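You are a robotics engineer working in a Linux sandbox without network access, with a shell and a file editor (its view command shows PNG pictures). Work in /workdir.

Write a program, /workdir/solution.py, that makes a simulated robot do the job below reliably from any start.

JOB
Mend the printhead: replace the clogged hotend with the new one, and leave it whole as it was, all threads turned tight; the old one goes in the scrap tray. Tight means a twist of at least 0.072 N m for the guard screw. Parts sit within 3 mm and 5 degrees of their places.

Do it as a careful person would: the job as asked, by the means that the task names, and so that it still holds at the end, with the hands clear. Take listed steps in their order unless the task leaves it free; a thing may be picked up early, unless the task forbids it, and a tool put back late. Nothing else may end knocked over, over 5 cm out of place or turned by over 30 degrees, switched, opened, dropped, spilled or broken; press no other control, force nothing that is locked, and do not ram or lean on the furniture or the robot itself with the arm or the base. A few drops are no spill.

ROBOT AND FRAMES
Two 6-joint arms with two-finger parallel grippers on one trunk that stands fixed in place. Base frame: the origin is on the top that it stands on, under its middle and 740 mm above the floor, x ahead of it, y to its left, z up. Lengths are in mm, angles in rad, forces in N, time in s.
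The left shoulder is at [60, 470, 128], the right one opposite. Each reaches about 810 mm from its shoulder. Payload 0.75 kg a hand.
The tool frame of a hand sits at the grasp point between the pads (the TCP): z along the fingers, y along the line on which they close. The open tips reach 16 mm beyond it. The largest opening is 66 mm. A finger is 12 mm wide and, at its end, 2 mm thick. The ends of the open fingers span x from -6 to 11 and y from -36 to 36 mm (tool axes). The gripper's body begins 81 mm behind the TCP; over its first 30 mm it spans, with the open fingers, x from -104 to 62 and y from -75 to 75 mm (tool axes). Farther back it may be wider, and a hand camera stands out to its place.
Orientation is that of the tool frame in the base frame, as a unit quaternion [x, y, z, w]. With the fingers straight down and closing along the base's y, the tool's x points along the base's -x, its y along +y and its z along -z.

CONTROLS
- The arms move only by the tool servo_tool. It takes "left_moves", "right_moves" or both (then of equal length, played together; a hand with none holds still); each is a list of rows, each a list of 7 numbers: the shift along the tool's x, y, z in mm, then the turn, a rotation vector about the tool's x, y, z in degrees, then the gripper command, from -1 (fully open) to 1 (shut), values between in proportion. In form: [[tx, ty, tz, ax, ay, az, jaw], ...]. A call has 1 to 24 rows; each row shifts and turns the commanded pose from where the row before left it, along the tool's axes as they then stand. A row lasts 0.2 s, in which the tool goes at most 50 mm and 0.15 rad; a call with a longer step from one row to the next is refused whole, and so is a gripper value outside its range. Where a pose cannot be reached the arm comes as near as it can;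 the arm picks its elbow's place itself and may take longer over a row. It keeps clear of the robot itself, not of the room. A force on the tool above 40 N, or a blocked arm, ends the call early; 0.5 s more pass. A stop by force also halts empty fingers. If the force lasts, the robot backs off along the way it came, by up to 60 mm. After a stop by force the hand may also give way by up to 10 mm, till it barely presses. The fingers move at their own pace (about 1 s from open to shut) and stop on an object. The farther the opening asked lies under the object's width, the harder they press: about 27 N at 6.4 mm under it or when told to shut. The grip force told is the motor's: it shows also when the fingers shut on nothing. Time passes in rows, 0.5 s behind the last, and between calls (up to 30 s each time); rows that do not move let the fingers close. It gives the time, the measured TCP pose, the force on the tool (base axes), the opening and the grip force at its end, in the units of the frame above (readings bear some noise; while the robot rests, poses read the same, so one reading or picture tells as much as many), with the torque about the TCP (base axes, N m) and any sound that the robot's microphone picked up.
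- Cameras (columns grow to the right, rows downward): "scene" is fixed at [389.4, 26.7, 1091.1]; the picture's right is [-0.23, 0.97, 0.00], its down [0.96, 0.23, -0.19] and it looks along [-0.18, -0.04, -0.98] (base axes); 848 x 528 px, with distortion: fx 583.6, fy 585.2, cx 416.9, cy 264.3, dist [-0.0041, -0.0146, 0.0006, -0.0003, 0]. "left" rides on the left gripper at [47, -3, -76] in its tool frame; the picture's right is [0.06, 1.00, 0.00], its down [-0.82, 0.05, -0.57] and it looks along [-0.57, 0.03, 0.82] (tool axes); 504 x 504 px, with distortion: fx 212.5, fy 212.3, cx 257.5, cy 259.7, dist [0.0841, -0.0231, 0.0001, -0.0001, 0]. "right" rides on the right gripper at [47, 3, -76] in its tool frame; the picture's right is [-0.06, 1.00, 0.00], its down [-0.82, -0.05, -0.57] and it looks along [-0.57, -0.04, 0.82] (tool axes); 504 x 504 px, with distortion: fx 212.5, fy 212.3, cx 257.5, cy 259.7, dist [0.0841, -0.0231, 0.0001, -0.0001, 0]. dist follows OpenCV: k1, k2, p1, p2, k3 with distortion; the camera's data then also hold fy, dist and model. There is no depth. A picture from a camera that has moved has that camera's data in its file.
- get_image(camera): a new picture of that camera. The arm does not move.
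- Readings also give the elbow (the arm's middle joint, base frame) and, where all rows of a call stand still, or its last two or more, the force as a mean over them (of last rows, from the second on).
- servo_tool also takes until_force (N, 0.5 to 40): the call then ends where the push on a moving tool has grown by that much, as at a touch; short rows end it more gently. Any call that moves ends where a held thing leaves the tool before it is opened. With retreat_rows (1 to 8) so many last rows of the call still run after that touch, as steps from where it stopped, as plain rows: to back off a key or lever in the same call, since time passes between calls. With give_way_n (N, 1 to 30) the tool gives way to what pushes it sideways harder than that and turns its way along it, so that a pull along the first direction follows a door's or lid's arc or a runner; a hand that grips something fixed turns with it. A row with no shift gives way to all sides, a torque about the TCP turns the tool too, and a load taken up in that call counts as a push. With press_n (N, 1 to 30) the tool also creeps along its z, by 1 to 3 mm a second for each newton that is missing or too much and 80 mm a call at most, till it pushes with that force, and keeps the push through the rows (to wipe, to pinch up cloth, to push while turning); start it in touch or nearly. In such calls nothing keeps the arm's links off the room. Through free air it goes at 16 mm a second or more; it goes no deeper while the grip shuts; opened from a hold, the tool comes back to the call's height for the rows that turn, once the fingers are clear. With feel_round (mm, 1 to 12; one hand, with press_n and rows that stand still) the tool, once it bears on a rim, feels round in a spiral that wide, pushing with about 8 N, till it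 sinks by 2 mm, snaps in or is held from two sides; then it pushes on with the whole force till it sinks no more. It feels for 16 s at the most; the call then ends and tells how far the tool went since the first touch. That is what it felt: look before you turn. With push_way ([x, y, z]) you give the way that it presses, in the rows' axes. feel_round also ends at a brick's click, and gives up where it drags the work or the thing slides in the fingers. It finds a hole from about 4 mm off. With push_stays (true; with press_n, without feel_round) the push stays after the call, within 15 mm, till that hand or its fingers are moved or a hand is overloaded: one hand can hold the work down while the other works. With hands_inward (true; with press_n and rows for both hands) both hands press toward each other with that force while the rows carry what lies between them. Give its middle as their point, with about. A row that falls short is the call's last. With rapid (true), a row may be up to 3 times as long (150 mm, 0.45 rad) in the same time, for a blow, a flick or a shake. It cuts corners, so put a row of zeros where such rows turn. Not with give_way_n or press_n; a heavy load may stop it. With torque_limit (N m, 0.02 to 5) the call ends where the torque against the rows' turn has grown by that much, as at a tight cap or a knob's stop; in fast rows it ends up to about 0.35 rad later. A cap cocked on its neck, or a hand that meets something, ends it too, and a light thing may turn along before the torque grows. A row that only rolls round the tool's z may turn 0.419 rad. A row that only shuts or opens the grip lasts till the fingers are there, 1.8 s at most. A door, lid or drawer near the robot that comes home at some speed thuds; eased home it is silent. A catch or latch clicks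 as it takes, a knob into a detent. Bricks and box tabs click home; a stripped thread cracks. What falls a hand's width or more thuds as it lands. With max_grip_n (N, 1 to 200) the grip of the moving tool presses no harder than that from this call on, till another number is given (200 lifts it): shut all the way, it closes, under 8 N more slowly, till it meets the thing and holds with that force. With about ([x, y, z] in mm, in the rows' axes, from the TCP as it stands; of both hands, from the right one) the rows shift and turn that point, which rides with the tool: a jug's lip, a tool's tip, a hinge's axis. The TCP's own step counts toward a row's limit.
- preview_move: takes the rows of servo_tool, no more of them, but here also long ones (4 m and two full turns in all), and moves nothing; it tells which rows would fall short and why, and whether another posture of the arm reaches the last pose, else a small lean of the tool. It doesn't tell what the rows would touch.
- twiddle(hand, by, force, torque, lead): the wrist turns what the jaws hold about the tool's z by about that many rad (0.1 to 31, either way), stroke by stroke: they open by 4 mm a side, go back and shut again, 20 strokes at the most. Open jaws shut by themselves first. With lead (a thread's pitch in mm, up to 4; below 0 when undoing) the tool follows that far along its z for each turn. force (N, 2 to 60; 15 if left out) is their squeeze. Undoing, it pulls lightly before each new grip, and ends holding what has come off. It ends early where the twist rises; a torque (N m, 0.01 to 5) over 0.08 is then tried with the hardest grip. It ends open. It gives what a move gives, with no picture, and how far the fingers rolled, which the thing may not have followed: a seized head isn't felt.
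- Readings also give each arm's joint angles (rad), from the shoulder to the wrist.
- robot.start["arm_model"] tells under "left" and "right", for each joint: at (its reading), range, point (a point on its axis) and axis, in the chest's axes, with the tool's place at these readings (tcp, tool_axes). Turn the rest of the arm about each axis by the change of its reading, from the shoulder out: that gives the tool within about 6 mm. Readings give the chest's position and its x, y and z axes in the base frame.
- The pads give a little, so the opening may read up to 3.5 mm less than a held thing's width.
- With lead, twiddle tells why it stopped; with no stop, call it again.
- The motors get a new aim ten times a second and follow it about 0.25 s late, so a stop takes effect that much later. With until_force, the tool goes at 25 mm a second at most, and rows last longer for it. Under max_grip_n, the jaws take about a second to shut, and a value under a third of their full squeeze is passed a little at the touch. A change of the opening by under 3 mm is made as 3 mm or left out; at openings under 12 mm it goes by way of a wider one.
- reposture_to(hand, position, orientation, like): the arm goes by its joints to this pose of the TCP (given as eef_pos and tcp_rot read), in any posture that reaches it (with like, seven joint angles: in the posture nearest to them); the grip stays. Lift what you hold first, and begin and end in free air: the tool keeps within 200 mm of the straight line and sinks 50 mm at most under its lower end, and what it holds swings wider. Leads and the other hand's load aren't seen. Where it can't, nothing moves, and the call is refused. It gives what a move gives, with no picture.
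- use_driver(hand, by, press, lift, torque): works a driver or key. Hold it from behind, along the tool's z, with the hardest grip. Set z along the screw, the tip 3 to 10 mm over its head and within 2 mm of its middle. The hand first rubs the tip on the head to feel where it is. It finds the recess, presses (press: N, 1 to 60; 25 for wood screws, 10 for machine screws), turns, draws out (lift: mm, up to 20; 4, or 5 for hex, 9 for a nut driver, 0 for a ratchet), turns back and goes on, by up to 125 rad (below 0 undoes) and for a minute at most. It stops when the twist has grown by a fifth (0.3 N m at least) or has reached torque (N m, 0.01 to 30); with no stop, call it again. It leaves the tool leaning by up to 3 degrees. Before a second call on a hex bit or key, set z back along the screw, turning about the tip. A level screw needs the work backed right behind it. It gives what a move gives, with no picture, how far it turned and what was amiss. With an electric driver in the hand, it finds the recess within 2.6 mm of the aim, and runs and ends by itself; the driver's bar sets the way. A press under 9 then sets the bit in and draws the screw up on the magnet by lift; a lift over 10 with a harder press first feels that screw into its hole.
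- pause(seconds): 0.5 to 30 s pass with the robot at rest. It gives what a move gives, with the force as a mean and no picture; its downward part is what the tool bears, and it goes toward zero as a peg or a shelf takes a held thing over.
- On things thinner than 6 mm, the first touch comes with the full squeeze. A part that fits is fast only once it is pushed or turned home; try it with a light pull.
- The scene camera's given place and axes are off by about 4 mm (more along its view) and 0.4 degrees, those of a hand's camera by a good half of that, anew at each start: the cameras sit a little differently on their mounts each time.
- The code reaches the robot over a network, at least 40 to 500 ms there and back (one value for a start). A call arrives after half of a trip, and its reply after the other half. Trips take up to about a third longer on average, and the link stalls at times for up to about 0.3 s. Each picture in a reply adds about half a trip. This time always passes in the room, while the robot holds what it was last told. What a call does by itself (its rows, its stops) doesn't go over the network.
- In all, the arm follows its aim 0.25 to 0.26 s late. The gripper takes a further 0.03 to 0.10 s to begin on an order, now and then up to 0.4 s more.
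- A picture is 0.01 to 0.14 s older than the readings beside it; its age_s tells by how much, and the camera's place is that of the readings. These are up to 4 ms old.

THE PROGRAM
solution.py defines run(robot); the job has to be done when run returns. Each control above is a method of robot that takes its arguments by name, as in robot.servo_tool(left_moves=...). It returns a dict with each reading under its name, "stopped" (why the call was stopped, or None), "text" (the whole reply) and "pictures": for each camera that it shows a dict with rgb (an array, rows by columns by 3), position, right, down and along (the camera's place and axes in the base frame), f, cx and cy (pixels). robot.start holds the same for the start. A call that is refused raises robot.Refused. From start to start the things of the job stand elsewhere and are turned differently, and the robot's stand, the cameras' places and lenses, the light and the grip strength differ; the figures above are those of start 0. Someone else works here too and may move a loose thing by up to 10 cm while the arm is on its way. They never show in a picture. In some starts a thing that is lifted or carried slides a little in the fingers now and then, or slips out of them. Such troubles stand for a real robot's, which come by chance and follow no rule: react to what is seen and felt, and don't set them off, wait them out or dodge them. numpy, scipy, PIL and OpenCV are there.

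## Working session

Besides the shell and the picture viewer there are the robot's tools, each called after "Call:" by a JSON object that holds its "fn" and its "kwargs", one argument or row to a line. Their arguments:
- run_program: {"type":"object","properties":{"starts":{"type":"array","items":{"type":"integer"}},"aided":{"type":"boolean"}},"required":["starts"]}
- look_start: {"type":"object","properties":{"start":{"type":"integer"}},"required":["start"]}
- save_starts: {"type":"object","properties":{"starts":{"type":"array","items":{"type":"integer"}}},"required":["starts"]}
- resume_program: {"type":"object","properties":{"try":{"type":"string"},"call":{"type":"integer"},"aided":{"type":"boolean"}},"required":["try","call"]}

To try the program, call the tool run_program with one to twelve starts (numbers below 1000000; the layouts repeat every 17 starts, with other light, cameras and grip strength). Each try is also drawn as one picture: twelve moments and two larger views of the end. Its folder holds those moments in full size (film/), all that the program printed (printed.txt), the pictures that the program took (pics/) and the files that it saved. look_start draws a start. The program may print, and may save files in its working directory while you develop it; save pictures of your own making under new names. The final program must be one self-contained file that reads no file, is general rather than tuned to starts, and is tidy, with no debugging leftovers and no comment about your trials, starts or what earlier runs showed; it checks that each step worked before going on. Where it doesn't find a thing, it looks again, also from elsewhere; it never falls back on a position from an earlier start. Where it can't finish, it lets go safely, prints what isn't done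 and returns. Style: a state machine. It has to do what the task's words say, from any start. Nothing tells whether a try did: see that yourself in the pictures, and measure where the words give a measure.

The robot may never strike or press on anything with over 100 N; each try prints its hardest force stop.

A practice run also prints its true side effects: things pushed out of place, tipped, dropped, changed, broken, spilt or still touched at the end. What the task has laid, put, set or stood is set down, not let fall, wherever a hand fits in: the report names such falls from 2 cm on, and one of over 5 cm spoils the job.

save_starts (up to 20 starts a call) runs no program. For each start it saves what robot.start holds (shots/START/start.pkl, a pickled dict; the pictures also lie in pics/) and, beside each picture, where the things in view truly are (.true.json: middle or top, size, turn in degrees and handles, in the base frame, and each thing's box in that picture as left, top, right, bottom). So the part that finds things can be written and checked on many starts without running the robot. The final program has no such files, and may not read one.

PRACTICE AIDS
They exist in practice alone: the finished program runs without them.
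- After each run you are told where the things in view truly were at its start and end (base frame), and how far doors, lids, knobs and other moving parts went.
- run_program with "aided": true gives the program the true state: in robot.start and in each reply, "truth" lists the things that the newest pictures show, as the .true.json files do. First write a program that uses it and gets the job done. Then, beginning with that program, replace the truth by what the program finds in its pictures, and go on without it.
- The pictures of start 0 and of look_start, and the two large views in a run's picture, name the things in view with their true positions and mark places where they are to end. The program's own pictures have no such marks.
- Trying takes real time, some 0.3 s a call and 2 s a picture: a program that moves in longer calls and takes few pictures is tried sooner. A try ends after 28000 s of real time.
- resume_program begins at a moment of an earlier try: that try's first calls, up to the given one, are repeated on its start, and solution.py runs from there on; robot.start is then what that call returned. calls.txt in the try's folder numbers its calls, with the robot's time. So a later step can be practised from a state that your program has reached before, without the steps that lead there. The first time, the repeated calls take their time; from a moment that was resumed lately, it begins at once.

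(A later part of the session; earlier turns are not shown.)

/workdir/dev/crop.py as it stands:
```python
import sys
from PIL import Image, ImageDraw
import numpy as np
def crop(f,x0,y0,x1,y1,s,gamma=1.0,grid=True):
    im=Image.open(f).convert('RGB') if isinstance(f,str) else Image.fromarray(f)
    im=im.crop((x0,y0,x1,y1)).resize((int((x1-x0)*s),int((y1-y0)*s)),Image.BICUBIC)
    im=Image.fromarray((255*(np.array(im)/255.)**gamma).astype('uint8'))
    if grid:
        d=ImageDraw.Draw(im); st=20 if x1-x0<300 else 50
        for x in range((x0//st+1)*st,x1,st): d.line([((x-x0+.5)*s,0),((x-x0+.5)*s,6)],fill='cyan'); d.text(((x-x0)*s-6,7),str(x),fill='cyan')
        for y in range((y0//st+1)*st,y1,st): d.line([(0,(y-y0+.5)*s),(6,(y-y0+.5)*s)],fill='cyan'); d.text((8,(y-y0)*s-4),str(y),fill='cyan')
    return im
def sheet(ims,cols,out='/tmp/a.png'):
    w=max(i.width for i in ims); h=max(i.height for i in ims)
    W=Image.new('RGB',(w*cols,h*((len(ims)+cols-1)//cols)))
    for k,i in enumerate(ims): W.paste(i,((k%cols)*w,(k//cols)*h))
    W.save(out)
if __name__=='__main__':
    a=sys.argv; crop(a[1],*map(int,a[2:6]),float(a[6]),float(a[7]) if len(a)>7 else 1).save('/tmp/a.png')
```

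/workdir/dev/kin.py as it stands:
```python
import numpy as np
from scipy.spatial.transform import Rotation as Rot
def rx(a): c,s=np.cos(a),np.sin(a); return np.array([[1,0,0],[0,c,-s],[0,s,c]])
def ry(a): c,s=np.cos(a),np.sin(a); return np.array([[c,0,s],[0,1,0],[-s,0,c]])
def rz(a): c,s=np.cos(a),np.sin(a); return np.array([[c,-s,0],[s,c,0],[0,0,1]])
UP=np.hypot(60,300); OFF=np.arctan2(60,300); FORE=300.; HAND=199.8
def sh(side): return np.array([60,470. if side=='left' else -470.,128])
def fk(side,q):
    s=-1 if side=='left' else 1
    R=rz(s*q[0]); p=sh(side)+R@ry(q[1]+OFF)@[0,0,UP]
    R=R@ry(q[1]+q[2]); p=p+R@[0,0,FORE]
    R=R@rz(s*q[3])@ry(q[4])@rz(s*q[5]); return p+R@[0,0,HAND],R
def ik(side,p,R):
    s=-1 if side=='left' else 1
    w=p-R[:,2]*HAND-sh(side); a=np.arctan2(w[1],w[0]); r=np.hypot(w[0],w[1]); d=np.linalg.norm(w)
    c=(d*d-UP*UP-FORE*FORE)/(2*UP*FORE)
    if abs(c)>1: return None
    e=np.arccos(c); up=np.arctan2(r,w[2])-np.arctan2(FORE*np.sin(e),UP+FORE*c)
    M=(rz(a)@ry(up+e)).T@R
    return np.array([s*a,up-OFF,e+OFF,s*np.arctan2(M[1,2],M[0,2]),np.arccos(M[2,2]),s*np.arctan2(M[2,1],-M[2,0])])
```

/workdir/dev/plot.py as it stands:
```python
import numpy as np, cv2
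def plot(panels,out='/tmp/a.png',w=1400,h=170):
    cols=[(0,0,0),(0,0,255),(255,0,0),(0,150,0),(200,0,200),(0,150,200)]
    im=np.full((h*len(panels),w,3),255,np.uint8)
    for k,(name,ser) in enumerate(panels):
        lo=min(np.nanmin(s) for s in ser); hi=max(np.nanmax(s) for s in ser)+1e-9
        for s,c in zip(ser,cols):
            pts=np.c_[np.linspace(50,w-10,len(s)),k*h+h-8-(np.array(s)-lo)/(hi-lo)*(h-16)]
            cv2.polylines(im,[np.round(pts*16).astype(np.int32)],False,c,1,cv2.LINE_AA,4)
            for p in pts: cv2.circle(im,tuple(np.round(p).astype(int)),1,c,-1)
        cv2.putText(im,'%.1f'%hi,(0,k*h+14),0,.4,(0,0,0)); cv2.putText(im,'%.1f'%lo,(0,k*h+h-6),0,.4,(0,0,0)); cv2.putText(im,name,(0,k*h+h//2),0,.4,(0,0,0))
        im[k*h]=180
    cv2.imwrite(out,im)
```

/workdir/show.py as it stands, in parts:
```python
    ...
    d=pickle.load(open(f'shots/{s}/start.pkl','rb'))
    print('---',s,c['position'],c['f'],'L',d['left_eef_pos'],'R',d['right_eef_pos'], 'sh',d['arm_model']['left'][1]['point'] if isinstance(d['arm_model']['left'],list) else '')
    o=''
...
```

View /tmp/a.png

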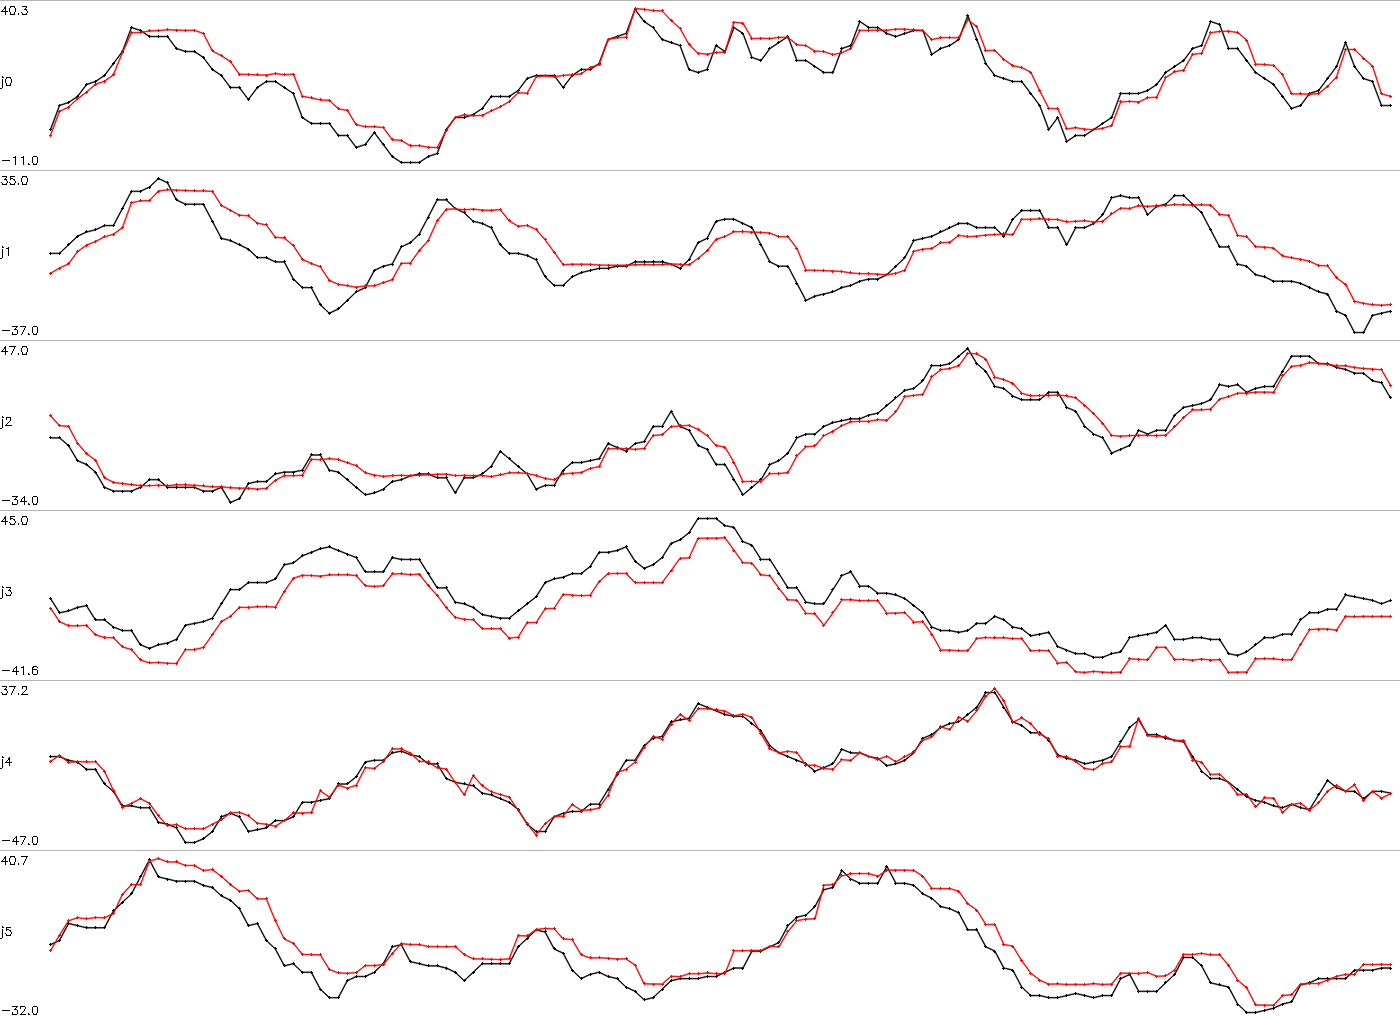

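```bash
mkdir -p /workdir/src; cd /workdir; cat > src/10_geometry.py <<'E'
import cv2
import numpy as np
from scipy.spatial.transform import Rotation

# --------------------------------------------------------------------------- geometry
# Poses are 4 x 4 matrices; lengths are in mm and angles in rad.

X, Y, Z = np.eye(3)
DEG = np.pi / 180


def pose(position=(0, 0, 0), turn=(0, 0, 0)):
    """A pose from a position and a rotation (a rotation vector or a matrix)."""
    out = np.eye(4)
    turn = np.asarray(turn, float)
    out[:3, :3] = turn if turn.ndim == 2 else cv2.Rodrigues(turn)[0]
    out[:3, 3] = position
    return out


def shift(x=0.0, y=0.0, z=0.0):
    return pose((x, y, z))


def spin(axis, angle):
    return pose(turn=np.asarray(axis, float) * angle)


def inverse(frame):
    return pose(-frame[:3, :3].T @ frame[:3, 3], frame[:3, :3].T)


def apply(frame, points):
    return np.asarray(points, float) @ frame[:3, :3].T + frame[:3, 3]


def turn_of(frame):
    return Rotation.from_matrix(frame[:3, :3]).as_rotvec()


def twist_of(frame):
    return np.r_[frame[:3, 3], turn_of(frame)]


def from_twist(twist):
    return pose(twist[:3], twist[3:])


def yaw_of(frame):
    return np.arctan2(frame[1, 0], frame[0, 0])


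def tilt_of(frame):
    return np.arccos(min(1.0, abs(frame[2, 2])))


def wrap(angle):
    return (angle + np.pi) % (2 * np.pi) - np.pi


def norm(vector):
    return float(np.linalg.norm(vector))


def unit(vectors):
    return vectors / (np.linalg.norm(vectors, axis=-1, keepdims=True) + 1e-12)


def flat(x, y, yaw=0.0, z=0.0):
    """The pose of a thing that stands level."""
    return pose((x, y, z), Z * yaw)


def downward(position, yaw):
    """A tool pose with the fingers straight down and the camera's side toward yaw."""
    return pose(position, Z * yaw) @ spin(X, np.pi)
E
cat > dev/vis0.py <<'E'
import sys,json,glob,pickle
exec(open('/workdir/src/10_geometry.py').read())
class Picture:
    def __init__(self,d):
        self.rgb=np.asarray(d['rgb'],np.float32); self.log=np.log(self.rgb+8)
        R=np.column_stack([d['right'],d['down'],d['along']])
        self.read=pose(d['position'],Rotation.from_matrix(R).as_matrix())
        self.f=np.array([d['f'],d.get('fy',d['f'])]); self.c=np.array([d['cx'],d['cy']]); self.dist=np.array(d.get('dist',np.zeros(5)),float)
    def project(self,P):
        xy=P[...,:2]/np.maximum(P[...,2:],1e-3); x,y=xy[...,0],xy[...,1]; r2=np.minimum(x*x+y*y,3.2); k1,k2,p1,p2,k3=self.dist
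        g=1+r2*(k1+r2*(k2+r2*k3))
        return np.stack([x*g+2*p1*x*y+p2*(r2+2*x*x),y*g+p1*(r2+2*y*y)+2*p2*x*y],-1)*self.f+self.c
    def rays(self,px):
        K=np.array([[self.f[0],0,self.c[0]],[0,self.f[1],self.c[1]],[0,0,1]])
        u=cv2.undistortPoints(np.asarray(px,float).reshape(-1,1,2),K,self.dist).reshape(-1,2); return np.c_[u,np.ones(len(u))]
def sample(im,px):
    s=px.shape[:-1]; m=px.reshape(s[0],-1,2).astype(np.float32)
    return cv2.remap(im,m[...,0],m[...,1],cv2.INTER_LINEAR,borderMode=cv2.BORDER_REPLICATE).reshape(s+im.shape[2:])
def load(f):
    d=json.load(open(f.replace('.png','.json'))); d['rgb']=cv2.imread(f)[...,::-1]; return Picture(d)
COL=dict(teal=(-1,.5,.5),yellow=(.3,.7,-1),white=(-.7,0,1.0),dark=(-.33,-.33,-.33),light=(.33,.33,.33),green=(-.6,1,-.4),red=(1,-.7,-.3))
def rect(cx,cy,hx,hy,n=16,m=0.08):
    t=np.linspace(-1+m,1-m,n); o=np.ones(n)
    P=np.r_[np.c_[hx*o,hy*t],np.c_[-hx*o,hy*t],np.c_[hx*t,hy*o],np.c_[hx*t,-hy*o]]+[cx,cy]
    N=np.repeat([[1,0],[-1,0],[0,1],[0,-1.]],n,0); return P,N
def circ(cx,cy,r,n=12):
    a=np.arange(n)*2*np.pi/n; N=np.c_[np.cos(a),np.sin(a)]; return N*r+[cx,cy],N
def prism(PN,z0,z1,eye):
    P,N=PN; vis=((eye[:2]-P)*N).sum(1)>0
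    return np.c_[P,np.where(vis,z0,z1)],np.c_[N,np.zeros(len(N))]
def normals(pic,T,P,N):
    Tn=np.cross(N,Z); p=pic.project(apply(T,P)); t=unit(pic.project(apply(T,P+.1*Tn))-p); n=np.c_[-t[:,1],t[:,0]]
    o=pic.project(apply(T,P+.1*N))-p; return p,n*np.sign((n*o).sum(1))[:,None],t
def search(pic,p,n,t,W,rng,thr=0.15):
    s=np.arange(-rng-2,rng+2.01,.5)
    px=p[:,None,None]+n[:,None,None]*s[None,:,None,None]+t[:,None,None]*np.array([-1,0,1.])[None,None,:,None]
    prof=sample(pic.rgb,px).mean(2); F=(np.log(prof+8)*W[:,None]).sum(2)
    st=F[:,1:-7]-F[:,7:-1]; k=st.argmax(1); i=np.arange(len(p)); sc=st[i,k]; k=k+4
    d=unit(prof[i,k-3]-prof[i,k+3]); g=(prof*d[:,None]).sum(2); g=g[:,:-2]-g[:,2:]
    w=np.clip(k[:,None]-1+np.arange(-2,3),1,g.shape[1]-2); k=w[i,g[i[:,None],w].argmax(1)]
    a,b,c=g[i,k-1],g[i,k],g[i,k+1]; off=s[k+1]+.5*np.clip(.5*(a-c)/np.minimum(a-2*b+c,-1e-3),-1,1)
    H,Wd=pic.rgb.shape[:2]
    ok=(sc>thr)&(p.min(1)>3)&(p[:,0]<Wd-4)&(p[:,1]<H-4)
    return p+n*off[:,None],ok,prof[i,np.clip(k-3,0,None)],prof[i,np.clip(k+5,0,len(s)-1)]
E
cat > dev/ba0.py <<'E'
exec(open('/workdir/dev/vis0.py').read())
from scipy.optimize import least_squares
np.set_printoptions(suppress=True,linewidth=200,precision=2)
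fs=['runs/004_start2/pics/%03d_left.png'%i for i in (3,6,8,10,13,15,17,20,22,24,27)]+['runs/003_start2/pics/%03d_left.png'%i for i in (6,8,50,53)]
pics=[load(f) for f in fs]; H=flat(188,70)
G=dict(tu=71.5,tv=47.5,tz=14,iu=66.5,iv=42.5,pu=86,pv=62,pz=6,bu=78,bv=54,br=4,bz=7,mu=40,mv=0,mr=7,mz=54,gu=-26,gv=0,fu=-29,fr=17,gb=54,t0=6)
names=list(G); g=np.array([G[k] for k in names],float)
def model(g,eye):
    G=dict(zip(names,g)); o=[]
    o.append((*prism(rect(0,0,G['tu'],G['tv']),G['t0'],G['tz'],eye),'teal'))
    P,N=rect(0,0,G['iu'],G['iv']); P,N=prism((P,-N),-99,G['tz'],eye); o.append((P,N,'teal'))
    o.append((*prism(rect(0,0,G['pu'],G['pv']),0,G['pz'],eye),'white'))
    o.append((*prism(circ(G['mu'],G['mv'],G['mr'],16),G['mz'],G['mz'],eye),'dark'))
    o.append((*prism(rect(G['gu'],G['gv'],26,38,m=.25),G['gb'],57,eye),'yellow'))
    return np.concatenate([a[0] for a in o]),np.concatenate([a[1] for a in o]),np.concatenate([[COL[a[2]]]*len(a[0]) for a in o]),np.concatenate([[k]*len(a[0]) for k,a in enumerate(o)])
def hidden(P,eye,boxes):
    h=np.zeros(len(P),bool); d=eye-P
    for lo,hi in boxes:
        a=(np.array(lo)-P)/d; b=(np.array(hi)-P)/d; t0=np.minimum(a,b).max(1); t1=np.maximum(a,b).min(1); h|=(t0<t1)&(t0>0.005)
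    return h|(P[:,2]<-50)
BOX=[((-54,-40,30),(2,40,57)),((18,-23,10),(63,23,53))]
Ts=[]
for pic in pics:
    T=inverse(pic.read)@H; P,N,W,K=model(g,inverse(T)[:3,3]); m=((K==0)|(K==4))
    best=None; L=cv2.GaussianBlur(pic.log,(0,0),1.5)
    for rz_ in np.arange(-6,7,2):
      for a in np.arange(-8,8.1,.7):
        for b in np.arange(-8,8.1,.7):
            T2=pose(turn=np.array([a,b,rz_])*DEG)@T; p,n,t=normals(pic,T2,P[m],N[m])
            s=np.clip(((sample(L,p-2.5*n)-sample(L,p+2.5*n))*W[m]).sum(1),-.1,.4).sum()
            if best is None or s>best[0]: best=(s,T2)
    Ts.append(best[1])
for it,rng in enumerate((6,5,4,3,2,2,1.5,1.5)):
    obs=[]
    for pic,T in zip(pics,Ts):
        eye=inverse(T)[:3,3]; P,N,W,K=model(g,eye); p,n,t=normals(pic,T,P,N); q,ok,ci,co=search(pic,p,n,t,W,rng)
        ok&=~(hidden(P,eye,BOX)&(K<3)); ok&=(co.max(1)>35)|(K==1)|(K==4); ok&=(ci.max(1)>35)|(K==3)
        obs.append((q,n,ok,eye,K))
    def res(x):
        o=[]
        for i,(pic,T,(q,n,ok,eye,K)) in enumerate(zip(pics,Ts,obs)):
            P=model(x[:len(g)],eye)[0]; T2=T@from_twist(x[len(g)+6*i:len(g)+6*i+6]*[1,1,1,.01,.01,.01])
            o.append(((pic.project(apply(T2,P))-q)*n).sum(1)[ok])
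        return np.r_[np.concatenate(o),(x[:len(g)]-g)*.05]
    r=least_squares(res,np.r_[g,np.zeros(6*len(pics))],loss='cauchy',f_scale=max(.3,rng/5),max_nfev=8)
    Ts=[T@from_twist(r.x[len(g)+6*i:len(g)+6*i+6]*[1,1,1,.01,.01,.01]) for i,T in enumerate(Ts)]; g=r.x[:len(g)]
    print(it,len(r.fun),np.median(abs(r.fun)),{k:round(float(v),2) for k,v in zip(names,g)})
for f,pic,T in zip(fs,pics,Ts):
    C=H@inverse(T); tc=pose((47,-3,-76),np.column_stack([[.0628,.998,0],[-.82,.05,-.57],[-.57,.03,.82]])); 
    D=C@inverse(pic.read); print(f[-12:],'dpos',C[:3,3]-pic.read[:3,3],'drot',turn_of(D)/DEG)
from crop import *
ims=[]
for i in (0,5,9,14):
    pic,T=pics[i],Ts[i]; q,n,ok,eye,K=obs[i]; P=model(g,eye)[0]; p=pic.project(apply(T,P))
    im=cv2.resize(pic.rgb.astype('uint8'),None,fx=2,fy=2,interpolation=cv2.INTER_CUBIC)
    for a,o in zip(p,ok): cv2.circle(im,tuple(np.round((a*2+.5)*16).astype(int)),16,(255,0,0) if o else (0,0,255),-1,cv2.LINE_AA,4)
    ims.append(Image.fromarray(im[:700,200:850]))
sheet(ims,2)
E
cd /workdir; time PYTHONPATH=dev python3 dev/ba0.py
```

```text
Traceback (most recent call last):
  File "/workdir/dev/ba0.py", line 1, in <module>
    exec(open('/workdir/dev/vis0.py').read())
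    ~~~~^^^^^^^^^^^^^^^^^^^^^^^^^^^^^^^^^^^^^
  File "<string>", line 2, in <module>
  File "<string>", line 1, in <module>
ModuleNotFoundError: No module named 'cv2'

real	0m0.033s
user	0m0.019s
sys	0m0.011s
```

```bash
cd /workdir; echo $PYTHONPATH; time python3 dev/ba0.py
```

```text
0 2047 0.488203026788643 {'tu': 71.74, 'tv': 46.96, 'tz': 13.29, 'iu': 66.76, 'iv': 42.1, 'pu': 78.19, 'pv': 64.71, 'pz': 5.51, 'bu': 78.0, 'bv': 54.0, 'br': 4.0, 'bz': 7.0, 'mu': 40.85, 'mv': 0.61, 'mr': 7.16, 'mz': 52.26, 'gu': -26.86, 'gv': 0.06, 'fu': -29.0, 'fr': 17.0, 'gb': 53.62, 't0': 9.53}
1 2344 0.3223501766967872 {'tu': 70.91, 'tv': 47.16, 'tz': 13.1, 'iu': 66.78, 'iv': 42.41, 'pu': 78.8, 'pv': 64.96, 'pz': 5.36, 'bu': 78.0, 'bv': 54.0, 'br': 4.0, 'bz': 7.0, 'mu': 40.57, 'mv': 0.28, 'mr': 7.17, 'mz': 42.96, 'gu': -25.83, 'gv': 0.11, 'fu': -29.0, 'fr': 17.0, 'gb': 53.33, 't0': 8.06}
2 2445 0.2240405938226462 {'tu': 71.13, 'tv': 47.33, 'tz': 12.69, 'iu': 66.84, 'iv': 42.6, 'pu': 79.35, 'pv': 65.34, 'pz': 4.52, 'bu': 78.0, 'bv': 54.0, 'br': 4.0, 'bz': 7.0, 'mu': 41.04, 'mv': 0.06, 'mr': 7.77, 'mz': 41.07, 'gu': -25.77, 'gv': 0.09, 'fu': -29.0, 'fr': 17.0, 'gb': 53.06, 't0': 6.96}
3 2455 0.1947677640062131 {'tu': 71.57, 'tv': 47.61, 'tz': 11.94, 'iu': 67.27, 'iv': 42.97, 'pu': 80.0, 'pv': 65.88, 'pz': 3.35, 'bu': 78.0, 'bv': 54.0, 'br': 4.0, 'bz': 7.0, 'mu': 41.22, 'mv': 0.07, 'mr': 7.85, 'mz': 40.47, 'gu': -25.95, 'gv': 0.16, 'fu': -29.0, 'fr': 17.0, 'gb': 52.43, 't0': 5.47}
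4 2460 0.18464131225531472 {'tu': 71.46, 'tv': 47.53, 'tz': 12.23, 'iu': 67.19, 'iv': 42.97, 'pu': 79.9, 'pv': 65.86, 'pz': 3.52, 'bu': 78.0, 'bv': 54.0, 'br': 4.0, 'bz': 7.0, 'mu': 41.19, 'mv': 0.06, 'mr': 7.84, 'mz': 40.64, 'gu': -25.9, 'gv': 0.14, 'fu': -29.0, 'fr': 17.0, 'gb': 52.6, 't0': 5.8}
5 2462 0.17688549480962323 {'tu': 71.48, 'tv': 47.53, 'tz': 12.22, 'iu': 67.21, 'iv': 42.94, 'pu': 79.93, 'pv': 65.86, 'pz': 3.5, 'bu': 78.0, 'bv': 54.0, 'br': 4.0, 'bz': 7.0, 'mu': 41.17, 'mv': 0.04, 'mr': 7.84, 'mz': 40.68, 'gu': -25.92, 'gv': 0.11, 'fu': -29.0, 'fr': 17.0, 'gb': 52.66, 't0': 5.69}
6 2470 0.13393455408499286 {'tu': 71.47, 'tv': 47.51, 'tz': 12.41, 'iu': 67.25, 'iv': 42.97, 'pu': 79.94, 'pv': 65.87, 'pz': 3.67, 'bu': 78.0, 'bv': 54.0, 'br': 4.0, 'bz': 7.0, 'mu': 41.14, 'mv': 0.02, 'mr': 7.84, 'mz': 40.82, 'gu': -25.97, 'gv': 0.06, 'fu': -29.0, 'fr': 17.0, 'gb': 52.8, 't0': 5.71}
7 2479 0.1290297016347368 {'tu': 71.47, 'tv': 47.51, 'tz': 12.46, 'iu': 67.29, 'iv': 43.0, 'pu': 79.94, 'pv': 65.88, 'pz': 3.7, 'bu': 78.0, 'bv': 54.0, 'br': 4.0, 'bz': 7.0, 'mu': 41.12, 'mv': 0.02, 'mr': 7.84, 'mz': 40.86, 'gu': -25.99, 'gv': 0.08, 'fu': -29.0, 'fr': 17.0, 'gb': 52.84, 't0': 5.63}
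003_left.png dpos [2.05 1.82 4.56] drot [ 1.45 -0.76 -1.28]
006_left.png dpos [2.49 1.89 3.97] drot [ 1.39 -0.5  -1.51]
008_left.png dpos [1.86 1.45 4.73] drot [ 1.61 -0.64 -1.28]
010_left.png dpos [2.08 2.79 4.89] drot [ 1.58 -0.71 -1.32]
013_left.png dpos [4.19 3.84 5.88] drot [ 1.69 -0.29 -1.53]
015_left.png dpos [2.18 5.92 3.  ] drot [ 1.31 -0.3  -1.81]
017_left.png dpos [1.74 0.15 7.42] drot [ 1.75 -0.58 -0.68]
020_left.png dpos [5.54 1.98 5.41] drot [ 2.04  0.05 -1.41]
022_left.png dpos [4.57 1.09 5.32] drot [ 2.03 -0.49 -1.36]
024_left.png dpos [4.89 1.59 4.39] drot [ 1.8  -0.47 -1.74]
027_left.png dpos [2.61 1.41 6.69] drot [ 1.74 -1.17 -0.61]
006_left.png dpos [0.88 1.99 3.89] drot [ 1.54 -0.98 -1.1 ]
008_left.png dpos [1.1  1.7  3.51] drot [ 1.59 -0.89 -1.31]
050_left.png dpos [3.08 2.97 5.45] drot [ 1.77 -0.62 -1.3 ]
053_left.png dpos [5.46 1.52 5.25] drot [ 1.92 -0.59 -1.37]
real	0m43.523s
user	0m49.192s
sys	0m0.200s
```

View /tmp/a.png

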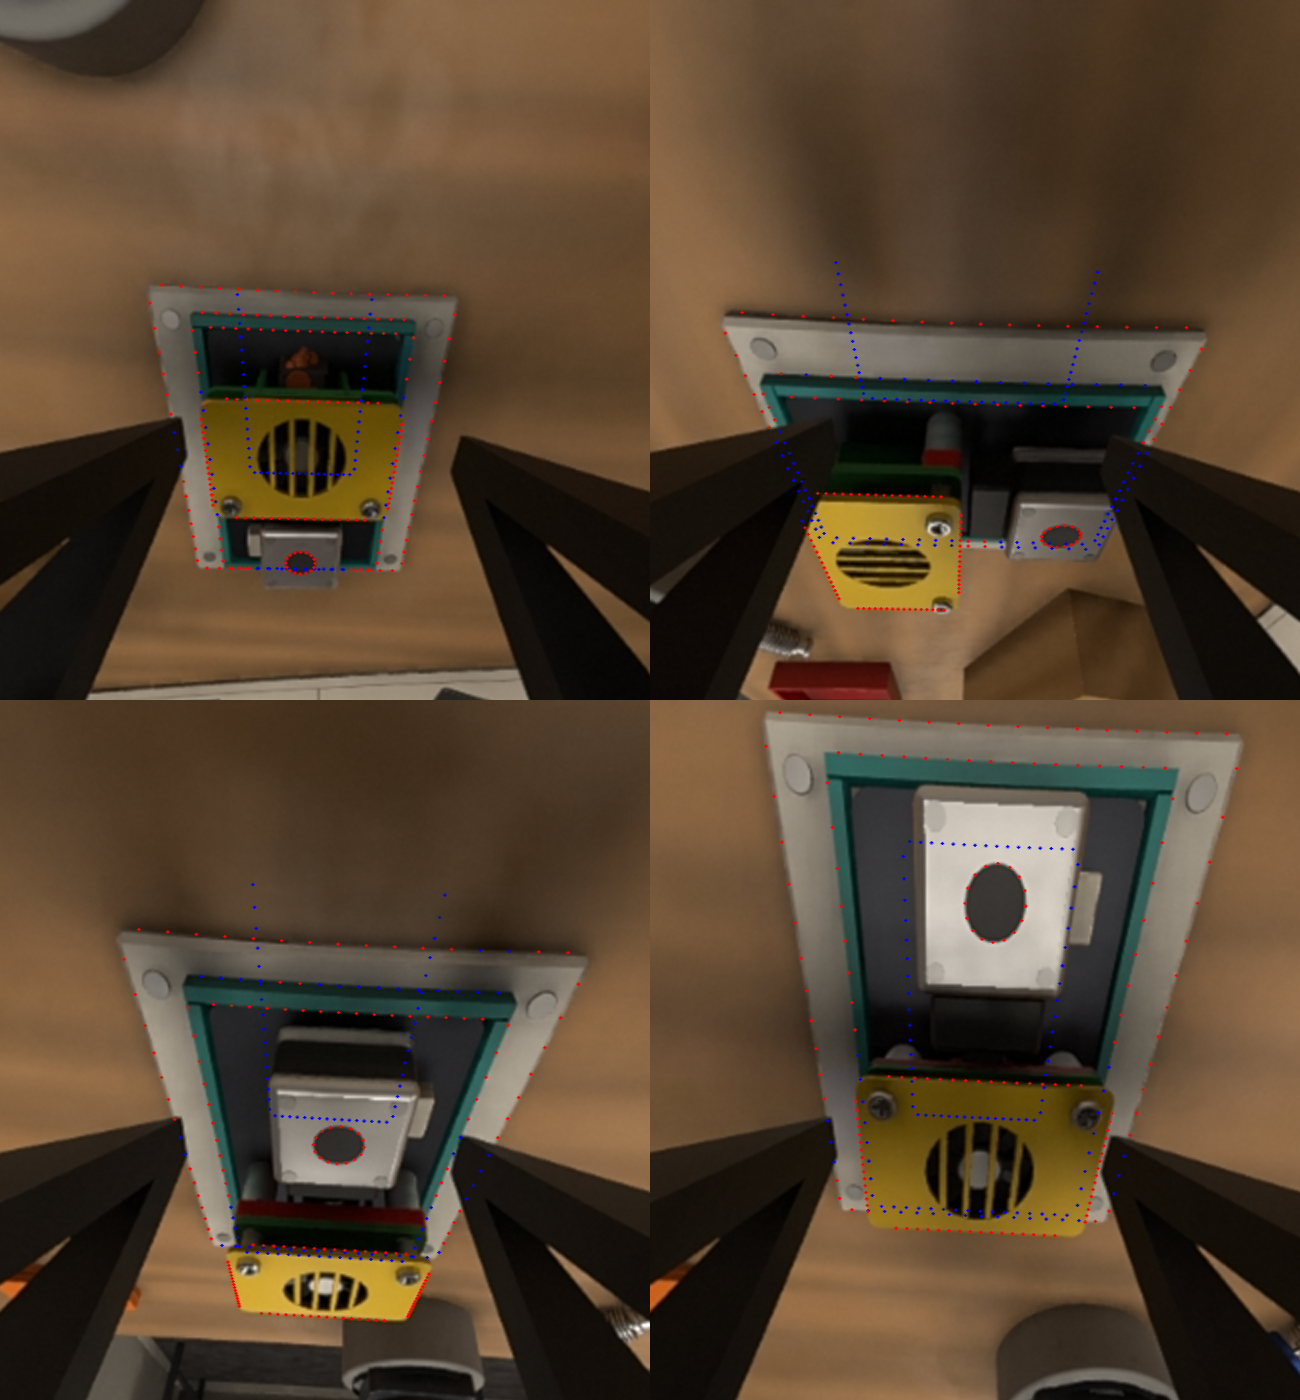

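```bash
cd /workdir; python3 - <<'E'
import sys; sys.path.insert(0,'dev')
from crop import *
import pickle
print([r['left_opening'] for t,s,p,R,r in pickle.load(open('runs/004_start2/log.pkl','rb')) if t=='go'][14:23])
P='runs/004_start2/pics/%03d_left.png'
sheet([crop(P%i,100,180,420,400,2.3,0.55) for i in (33,38,43,45)],2)
E
```

```text
[66.0, 66.0, 53.0, 40.0, 26.0, 16.1, 9.9, 0.0, 66.0]
```

View /tmp/a.png

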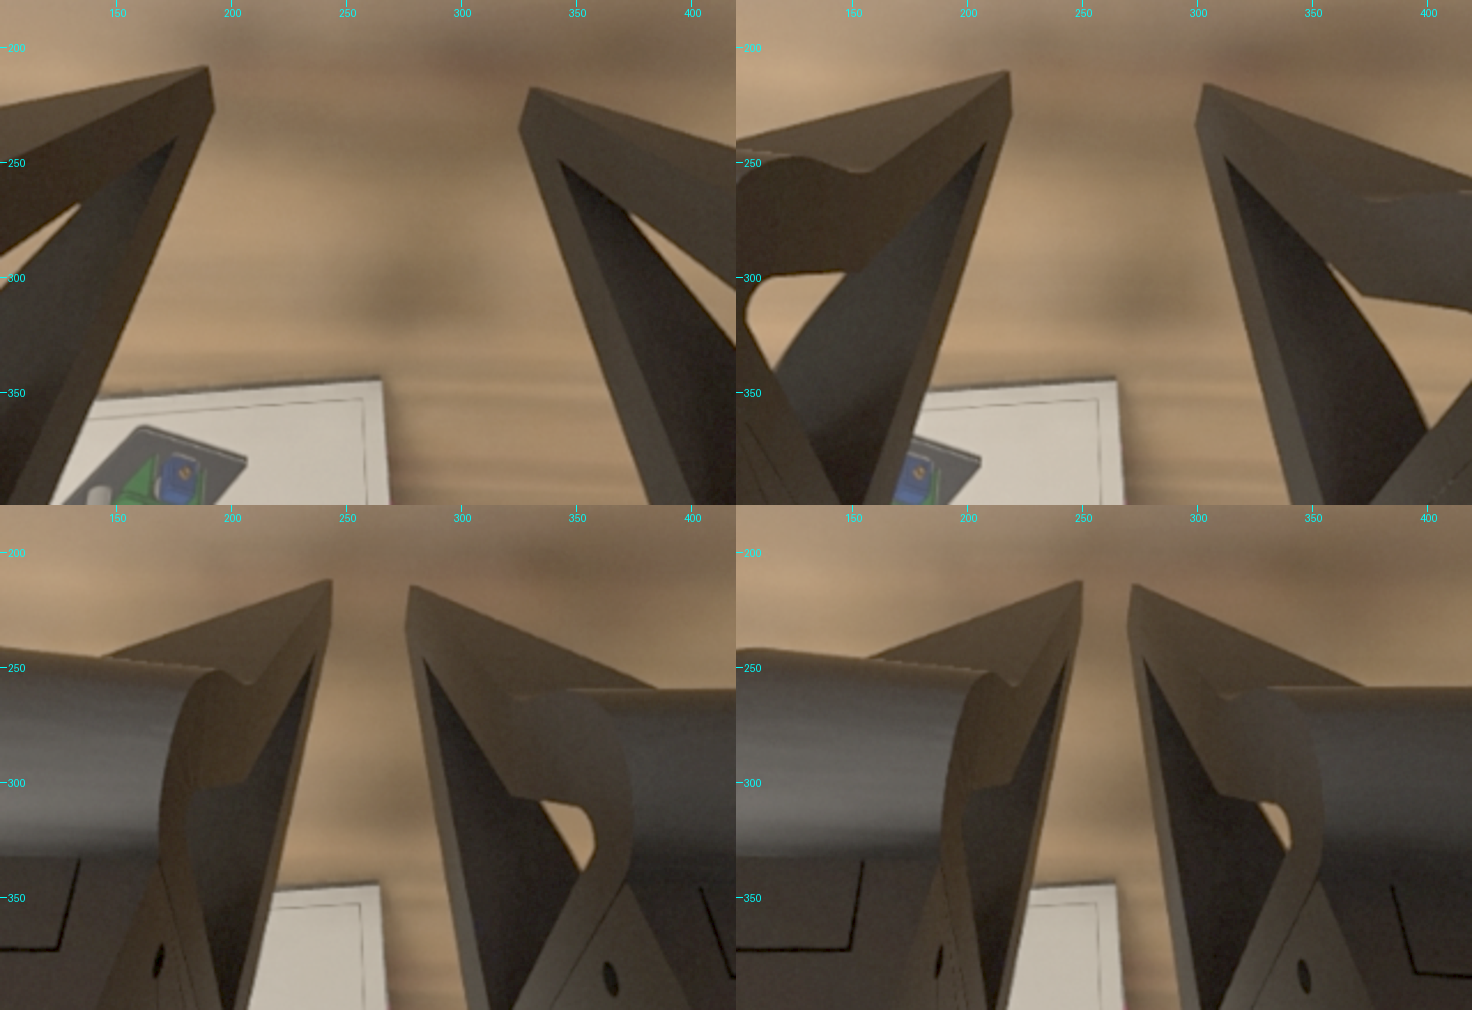

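```bash
cd /workdir; cat > dev/ba_f.py <<'E'
exec(open('/workdir/dev/vis0.py').read())
from scipy.optimize import least_squares
np.set_printoptions(suppress=True,linewidth=200,precision=2)
def tool(r,s): return pose(r[s+'_eef_pos'],Rotation.from_quat(r[s+'_tcp_rot']).as_matrix())
data=[]
log=pickle.load(open('runs/004_start2/log.pkl','rb')); last=None; k=0
for t,s,p,R,r in log:
    if t!='pic': last=r; continue
    k+=1
    if 12<=k<=17: data.append((0,Picture(r['pictures']['left']),tool(last,'left'),last['left_opening']))
for s in range(17):
    d=pickle.load(open(f'shots/{s}/start.pkl','rb'))
    for side in('left','right'): data.append((data[-1][0]+1,Picture(d['pictures'][side]),tool(d,side),d[side+'_opening']))
mounts=[inverse(T)@p.read for _,p,T,_ in data]
for i in (0,6,7,8,9,10,11): print(twist_of(mounts[i]),data[i][1].f,data[i][1].c,data[i][1].dist)
def lines(g,op):
    P=[];Tn=[]
    A=np.array([g[0],g[1],16]);A2=np.array([g[2],g[3],-10]);B=np.array([g[0],g[8],16]);C=np.array([g[4],g[5],16]);D=np.array([g[6],g[7],-10])
    for s in(1,-1):
        for a,b,t in((A2,A,np.linspace(0,.9,14)),(B,C,np.linspace(.2,.8,8)),(C,D,np.linspace(.1,1.3,14))):
            p=a+t[:,None]*(b-a); p[:,1]=s*(p[:,1]+op/2); P.append(p); Tn.append(np.tile(unit((b-a)*[1,s,1])*s,(len(t),1)))
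    return np.concatenate(P),np.concatenate(Tn)
obs0={0:[(0,(190,208.5)),(0,(330,217))]}
# initial geometry from hand-read pixels of the first series
def init(x):
    g=x[:9]; T=inverse(pose(x[9:])@mounts[0]); pic=data[0][1]; o=[]
    for op,pts in((66,[(330,217),(325,235),(420,245),(382,400),(190,208.5),(192.7,227),(100,226),(120,400)]),(16.1,[(278,214),(275.5,233),(385,258),(302,400),(244,212),(244,231),(143,245),(207,400)])):
        for s,q in((1,pts[:4]),(-1,pts[4:])):
            W=np.array([[g[0],g[1],16],[g[4],g[5],16],[g[2],g[3],-10],[g[6],g[7],-10]]); W[:,1]=s*(W[:,1]+op/2); p=pic.project(apply(T,W)); q=np.array(q,float)
            o+=list((p[:2]-q[:2]).ravel())
            for a,b,c in((0,2,2),(1,3,3)): t=unit(p[b]-p[a]); o.append(t[0]*(q[c]-p[a])[1]-t[1]*(q[c]-p[a])[0])
    return np.r_[o,x[9:]*.1,g[8]-g[1]]
r=least_squares(init,[5,0,12,10,-5,0,-12,0,0,0,0,0]); print(r.x,abs(r.fun).max()); g=r.x[:9]
n=data[-1][0]+1; off=np.zeros((n,6)); off[0,:3]=r.x[9:]
def cam(i,o): M=mounts[i].copy(); return inverse(pose(M[:3,3]+o[:3],M[:3,:3]@cv2.Rodrigues(o[3:]*DEG)[0]))
def nrm(pic,T,P,Tn):
    p=pic.project(apply(T,P)); t=unit(pic.project(apply(T,P+.1*Tn))-p); return p,np.c_[-t[:,1],t[:,0]],t
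W=np.tile(COL['dark'],(72,1))
for i,(k,pic,T,op) in enumerate(data):
    if k==0: continue
    P,Tn=lines(g,op); best=None; L=cv2.GaussianBlur(pic.log,(0,0),1)
    p,nn,t=nrm(pic,cam(i,np.zeros(6)),P,Tn)
    for a in np.arange(-5,5.1,1):
        for b in np.arange(-5,5.1,1):
            for c in np.arange(-5,5.1,1):
                p=pic.project(apply(cam(i,np.array([a,b,c,0,0,0])),P)); s=np.clip(((sample(L,p-2*nn)-sample(L,p+2*nn))*W).sum(1),-.1,.5).sum()
                if best is None or s>best[0]: best=(s,(a,b,c))
    off[k,:3]=best[1]
for rng in (4,3,2,1.5):
    obs=[]
    for i,(k,pic,T,op) in enumerate(data):
        P,Tn=lines(g,op); p,nn,t=nrm(pic,cam(i,off[k]),P,Tn); q,ok,_,_=search(pic,p,nn,t,W,rng,.3); obs.append((q,nn,ok))
    def res(x):
        o=x[9:].reshape(-1,6)
        return np.r_[np.concatenate([((pic.project(apply(cam(i,o[k]),lines(x[:9],op)[0]))-q)*nn).sum(1)[ok] for i,((k,pic,T,op),(q,nn,ok)) in enumerate(zip(data,obs))]),(o*[.1,.1,.1,2,2,2]).ravel()]
    r=least_squares(res,np.r_[g,off.ravel()],loss='soft_l1',f_scale=.3,max_nfev=6); g=r.x[:9]; off=r.x[9:].reshape(-1,6)
    print(g,np.median(abs(r.fun[:-6*n])),[int(o[2].sum()) for o in obs])
print(off[:12]); print(off.mean(0),off.std(0))
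E
time python3 dev/ba_f.py
```

```text
[ 47.21  -3.26 -75.16  -0.49  -0.46   1.46] [212.5 212.3] [257.5 259.7] [ 0.08 -0.02  0.   -0.    0.  ]
[ 46.52  -3.51 -75.28  -0.49  -0.46   1.46] [212.5 212.3] [257.5 259.7] [ 0.08 -0.02  0.   -0.    0.  ]
[ 46.76   3.55 -75.19  -0.47  -0.5    1.57] [212.5 212.3] [257.5 259.7] [ 0.08 -0.02  0.   -0.    0.  ]
[ 47.65  -2.43 -74.99  -0.49  -0.46   1.46] [212.5 212.3] [257.5 259.7] [ 0.08 -0.02  0.   -0.    0.  ]
[ 46.94   1.26 -75.18  -0.47  -0.5    1.58] [212.5 212.3] [257.5 259.7] [ 0.08 -0.02  0.   -0.    0.  ]
[ 47.33  -3.23 -75.01  -0.49  -0.46   1.46] [212.5 212.3] [257.5 259.7] [ 0.08 -0.02  0.   -0.    0.  ]
[ 46.13   3.15 -75.42  -0.47  -0.5    1.57] [212.5 212.3] [257.5 259.7] [ 0.08 -0.02  0.   -0.    0.  ]
[  7.56  -0.12  12.14  14.02  -2.18  -0.19 -11.22   2.44  -0.12   0.    -0.36  -3.75] 0.7608923089998143
[  7.68  -0.03  12.15  14.02  -2.38  -0.12 -11.43   2.29   0.07] 0.26319909525144103 [72, 72, 72, 72, 72, 72, 72, 72, 65, 72, 72, 72, 72, 72, 71, 66, 68, 71, 70, 72, 71, 71, 71, 72, 72, 72, 72, 72, 61, 72, 72, 72, 72, 72, 72, 72, 72, 72, 65, 72]
[  7.71   0.01  12.17  14.02  -2.44  -0.1  -11.49   2.32   0.06] 0.2045442510091826 [72, 72, 72, 72, 72, 72, 72, 72, 64, 72, 72, 72, 72, 72, 71, 66, 68, 71, 70, 72, 70, 71, 72, 71, 72, 72, 72, 72, 53, 72, 72, 72, 72, 72, 72, 72, 72, 72, 64, 72]
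[  7.72   0.1   12.21  13.96  -2.53  -0.05 -11.65   2.41   0.05] 0.13703123911935217 [72, 72, 72, 72, 72, 72, 72, 72, 63, 72, 72, 72, 72, 72, 71, 66, 68, 72, 71, 72, 70, 71, 72, 71, 72, 72, 72, 72, 51, 72, 72, 72, 71, 72, 72, 72, 72, 72, 64, 72]
[  7.57   0.69  12.37  13.45  -2.55  -0.05 -11.88   2.52   0.01] 0.08198378069090798 [72, 72, 72, 72, 72, 72, 72, 72, 63, 72, 72, 72, 72, 72, 71, 66, 68, 72, 70, 72, 70, 71, 71, 71, 72, 72, 72, 72, 49, 72, 72, 72, 71, 72, 72, 72, 72, 72, 64, 72]
[[ 0.37 -1.13 -4.61 -0.06  0.27 -0.19]
 [-1.36  2.5  -1.38  0.07  0.06  0.08]
 [-2.25 -0.55 -0.3  -0.1  -0.06 -0.04]
 [ 0.77 -1.32 -2.44 -0.04 -0.07  0.09]
 [-4.38  2.99  3.64 -0.    0.02 -0.02]
 [ 0.03 -0.68 -4.93  0.02  0.11 -0.26]
 [ 4.07  1.93 -0.54  0.12  0.05  0.36]
 [-1.38  1.49  2.35 -0.    0.14 -0.17]
 [-1.2   0.5   1.38  0.04 -0.02  0.03]
 [ 0.49  2.48 -2.56  0.08  0.18 -0.18]
 [-3.17 -2.65  1.09  0.04 -0.02  0.37]
 [-2.7   0.91 -1.97  0.12  0.08 -0.39]]
[-1.17  0.33 -0.88  0.01  0.03  0.03] [2.11 1.57 2.75 0.07 0.1  0.2 ]
real	0m23.883s
user	0m26.308s
sys	0m0.343s
```

```bash
cd /workdir; cat >> dev/ba0.py <<'E'
pickle.dump([(f,H@inverse(T),pic.read) for f,pic,T in zip(fs,pics,Ts)],open('/tmp/cams.pkl','wb'))
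E
python3 dev/ba0.py >/dev/null; cat > /tmp/t.py <<'E'
import sys; sys.path.insert(0,'dev')
exec(open('/workdir/dev/vis0.py').read())
from kin import *
from scipy.optimize import least_squares
np.set_printoptions(suppress=True,linewidth=200,precision=2)
cams=pickle.load(open('/tmp/cams.pkl','rb'))
M=pose([47.21,-3.26,-75.16],[-0.49,-0.46,1.46])
Ms=[];Qs=[]
for run in('004','003'):
    k=0
    for t,s,p,R,r in pickle.load(open(f'runs/{run}_start2/log.pkl','rb')):
        if t!='pic': last=r; continue
        rd=Picture(r['pictures']['left']).read
        for f,C,read in cams:
            if run in f[:9] and np.allclose(rd,read,atol=1e-3):
                T=pose(last['left_eef_pos'],Rotation.from_quat(last['left_tcp_rot']).as_matrix()); Ms.append(twist_of(inverse(T)@rd)); Qs.append((C,rd))
Ms=np.array(Ms); print(Ms.mean(0),Ms.std(0)*[1,1,1,1e3,1e3,1e3]); M=from_twist(Ms.mean(0))
D=[]
for C,rd in Qs:
    T=rd@inverse(M); D.append((ik('left',T[:3,3],T[:3,:3]),C))
def res(x,w):
    o=[]
    for q,C in D:
        E=inverse(C)@pose(*fk('left',q+x[:6]*DEG))@pose(M[:3,3]+x[6:9],M[:3,:3])@pose(turn=x[9:12]*DEG)
        E=C[:3,:3]@E[:3,3],C[:3,:3]@turn_of(E)/DEG
        o.append(np.r_[E[0],E[1]*3])
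    return np.r_[np.concatenate(o),x*w]
w=np.r_[[.2]*6,[.05]*3,[1.5]*3]
r=least_squares(res,np.zeros(12),args=(w,)); print(r.x); 
for (q,C),e in zip(D,r.fun[:-12].reshape(-1,6)/[1,1,1,3,3,3]): print(q,e)
E
python3 /tmp/t.py
```

```text
[ 46.81  -2.97 -75.2   -0.49  -0.46   1.46] [0.34 0.46 0.12 2.38 2.06 1.03]
[-0.12  0.42 -0.55 -1.25  1.53 -1.03  1.7  -0.63 -4.82  0.02 -0.14 -0.07]
[ 1.42  0.18  1.67 -0.01  1.28  1.42] [-0.61 -0.17 -0.81 -0.02 -0.2   0.04]
[1.18 0.27 1.55 0.32 1.45 1.12] [-0.06  0.49 -0.02 -0.23  0.02 -0.07]
[ 1.49  0.23  1.75 -0.2   1.16  1.57] [-0.88 -0.14 -1.16 -0.1  -0.48  0.14]
[ 1.33  0.12  1.83 -0.01  1.19  0.56] [ 0.01  0.11  0.32 -0.03  0.03 -0.04]
[ 1.22  0.1   1.85 -0.01  1.19 -0.35] [-0.88 -0.47  0.38  0.05 -0.16  0.17]
[ 1.12 -0.06  2.2   0.23  0.7  -0.6 ] [ 0.28 -1.02  1.38  0.31 -0.08 -0.06]
[ 1.3   0.44  1.31 -0.12  1.81 -0.28] [ 1.08  0.42 -0.23 -0.05  0.33 -0.09]
[ 1.14  0.2   1.72 -0.01  1.22 -1.21] [-1.24  0.83  0.67 -0.15 -0.42  0.09]
[ 1.14  0.31  1.54 -0.01  1.28 -1.99] [-0.04  0.67 -0.37 -0.08 -0.02  0.11]
[ 1.    0.47  1.44  0.29  1.42 -2.2 ] [ 0.64  0.79 -1.05 -0.3   0.33  0.01]
[ 1.41  0.21  1.67 -0.46  1.22 -1.58] [-0.09 -0.92  0.23  0.3  -0.02  0.14]
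[ 1.3   0.19  1.55 -0.    1.4   1.29] [ 0.47 -0.01  0.03  0.    0.2  -0.01]
[ 1.3   0.25  1.66 -0.    1.22  1.29] [ 0.14  0.44  0.26 -0.05  0.14 -0.01]
[ 1.3   0.25  1.67 -0.01  1.22 -0.27] [ 0.39  0.36  0.45 -0.07  0.03 -0.02]
[ 1.3   0.25  1.67 -0.01  1.21 -1.84] [-0.7  -0.43 -0.   -0.08 -0.17  0.05]
```

```bash
cd /workdir; cat > /tmp/t.py <<'E'
import sys; sys.path.insert(0,'dev')
from kin import *
from plot import *
import pickle
np.set_printoptions(suppress=True,linewidth=200,precision=3)
Q,C=pickle.load(open('/tmp/qc.pkl','rb'))
def jac(q):
    p,R=fk('left',q); J=np.zeros((6,6))
    for j in range(6):
        a,b=fk('left',q+np.eye(6)[j]*1e-5); J[:,j]=np.r_[(a-p)/1e3,Rot.from_matrix(b@R.T).as_rotvec()]/1e-5
    return J
L=[r for t,s,p,R,r in pickle.load(open('runs/004_start2/log.pkl','rb')) if t=='id']
tau=np.array([jac(q/1e3).T@np.r_[r.get('left_mean force',r['left_contact_force']),r['left_ft_torque']] for q,r in zip(Q,L)])
pan=[]
for j in range(6):
    g=(C-Q)[:,j]; a,b=np.polyfit(g,tau[:,j],1); print(j,'kp',a*1e3,'zero at',-b/a,'res mrad',np.std((tau[:,j]-b)/a-g), 'tau range',tau[:,j].min(),tau[:,j].max())
    pan.append(('j%d'%j,[g,(tau[:,j]-b)/a]))
plot(pan,h=120)
last=None;k=0
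for t,s,p,R,r in pickle.load(open('runs/004_start2/log.pkl','rb')):
    if t=='pic':
        k+=1
        if 12<=k<=18: print(last['left_eef_pos'],last['left_joint angles'],r['pictures']['left']['position'],r['pictures']['left']['along'])
    else: last=r
E
python3 /tmp/t.py
```

```text
0 kp -49.6253217812765 zero at -2.2980305988665104 res mrad 3.0102037494980656 tau range -0.5861057379604871 0.5105735661372971
1 kp -40.20753210810486 zero at 3.5133749988790473 res mrad 17.962174826605565 tau range -1.3419658133986776 2.1358258765427944
2 kp -301.4332509198666 zero at -0.537915874477503 res mrad 3.518823716341435 tau range -3.20606847513801 3.3860084210223156
3 kp -9.615040722698586 zero at 10.450931460818936 res mrad 14.048858545907917 tau range -0.31765390324161225 0.3817233301604255
4 kp -73.56038517862433 zero at -2.0462773856990433 res mrad 16.34638731039951 tau range -2.242509442243096 2.116636629584916
5 kp -15.38562668540981 zero at -4.8957198137073 res mrad 4.253580146017105 tau range -0.17967404568810905 0.17160132340834283
[200.2, 277.3, 61.1] [0.944, -0.225, 0.0, 2.41, -0.003, 0.948, 0.949] [152.4 274.3 135.9] [ 0.58   0.03  -0.814]
[200.6, 277.9, 61.1] [0.935, -0.225, 0.0, 2.41, 0.003, 0.948, 0.937] [153.3 275.3 136.3] [ 0.576  0.028 -0.817]
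[200.7, 277.8, 61.2] [0.935, -0.227, 0.0, 2.412, 0.003, 0.946, 0.937] [153.3 275.3 136.3] [ 0.578  0.027 -0.816]
[200.7, 278.8, 61.1] [0.937, -0.227, 0.0, 2.412, -0.002, 0.949, 0.939] [153.2 276.  136.3] [ 0.578  0.029 -0.815]
[200.6, 278.4, 61.1] [0.937, -0.227, 0.0, 2.412, -0.002, 0.948, 0.941] [153.  275.7 136.2] [ 0.579  0.028 -0.815]
[200.7, 278.3, 61.2] [0.937, -0.229, 0.0, 2.412, -0.002, 0.946, 0.941] [153.  275.6 136.1] [ 0.58   0.027 -0.814]
[201.1, 278.9, 61.1] [0.937, -0.229, 0.0, 2.414, -0.005, 0.946, 0.942] [153.1 276.2 136. ] [ 0.582  0.029 -0.812]
```

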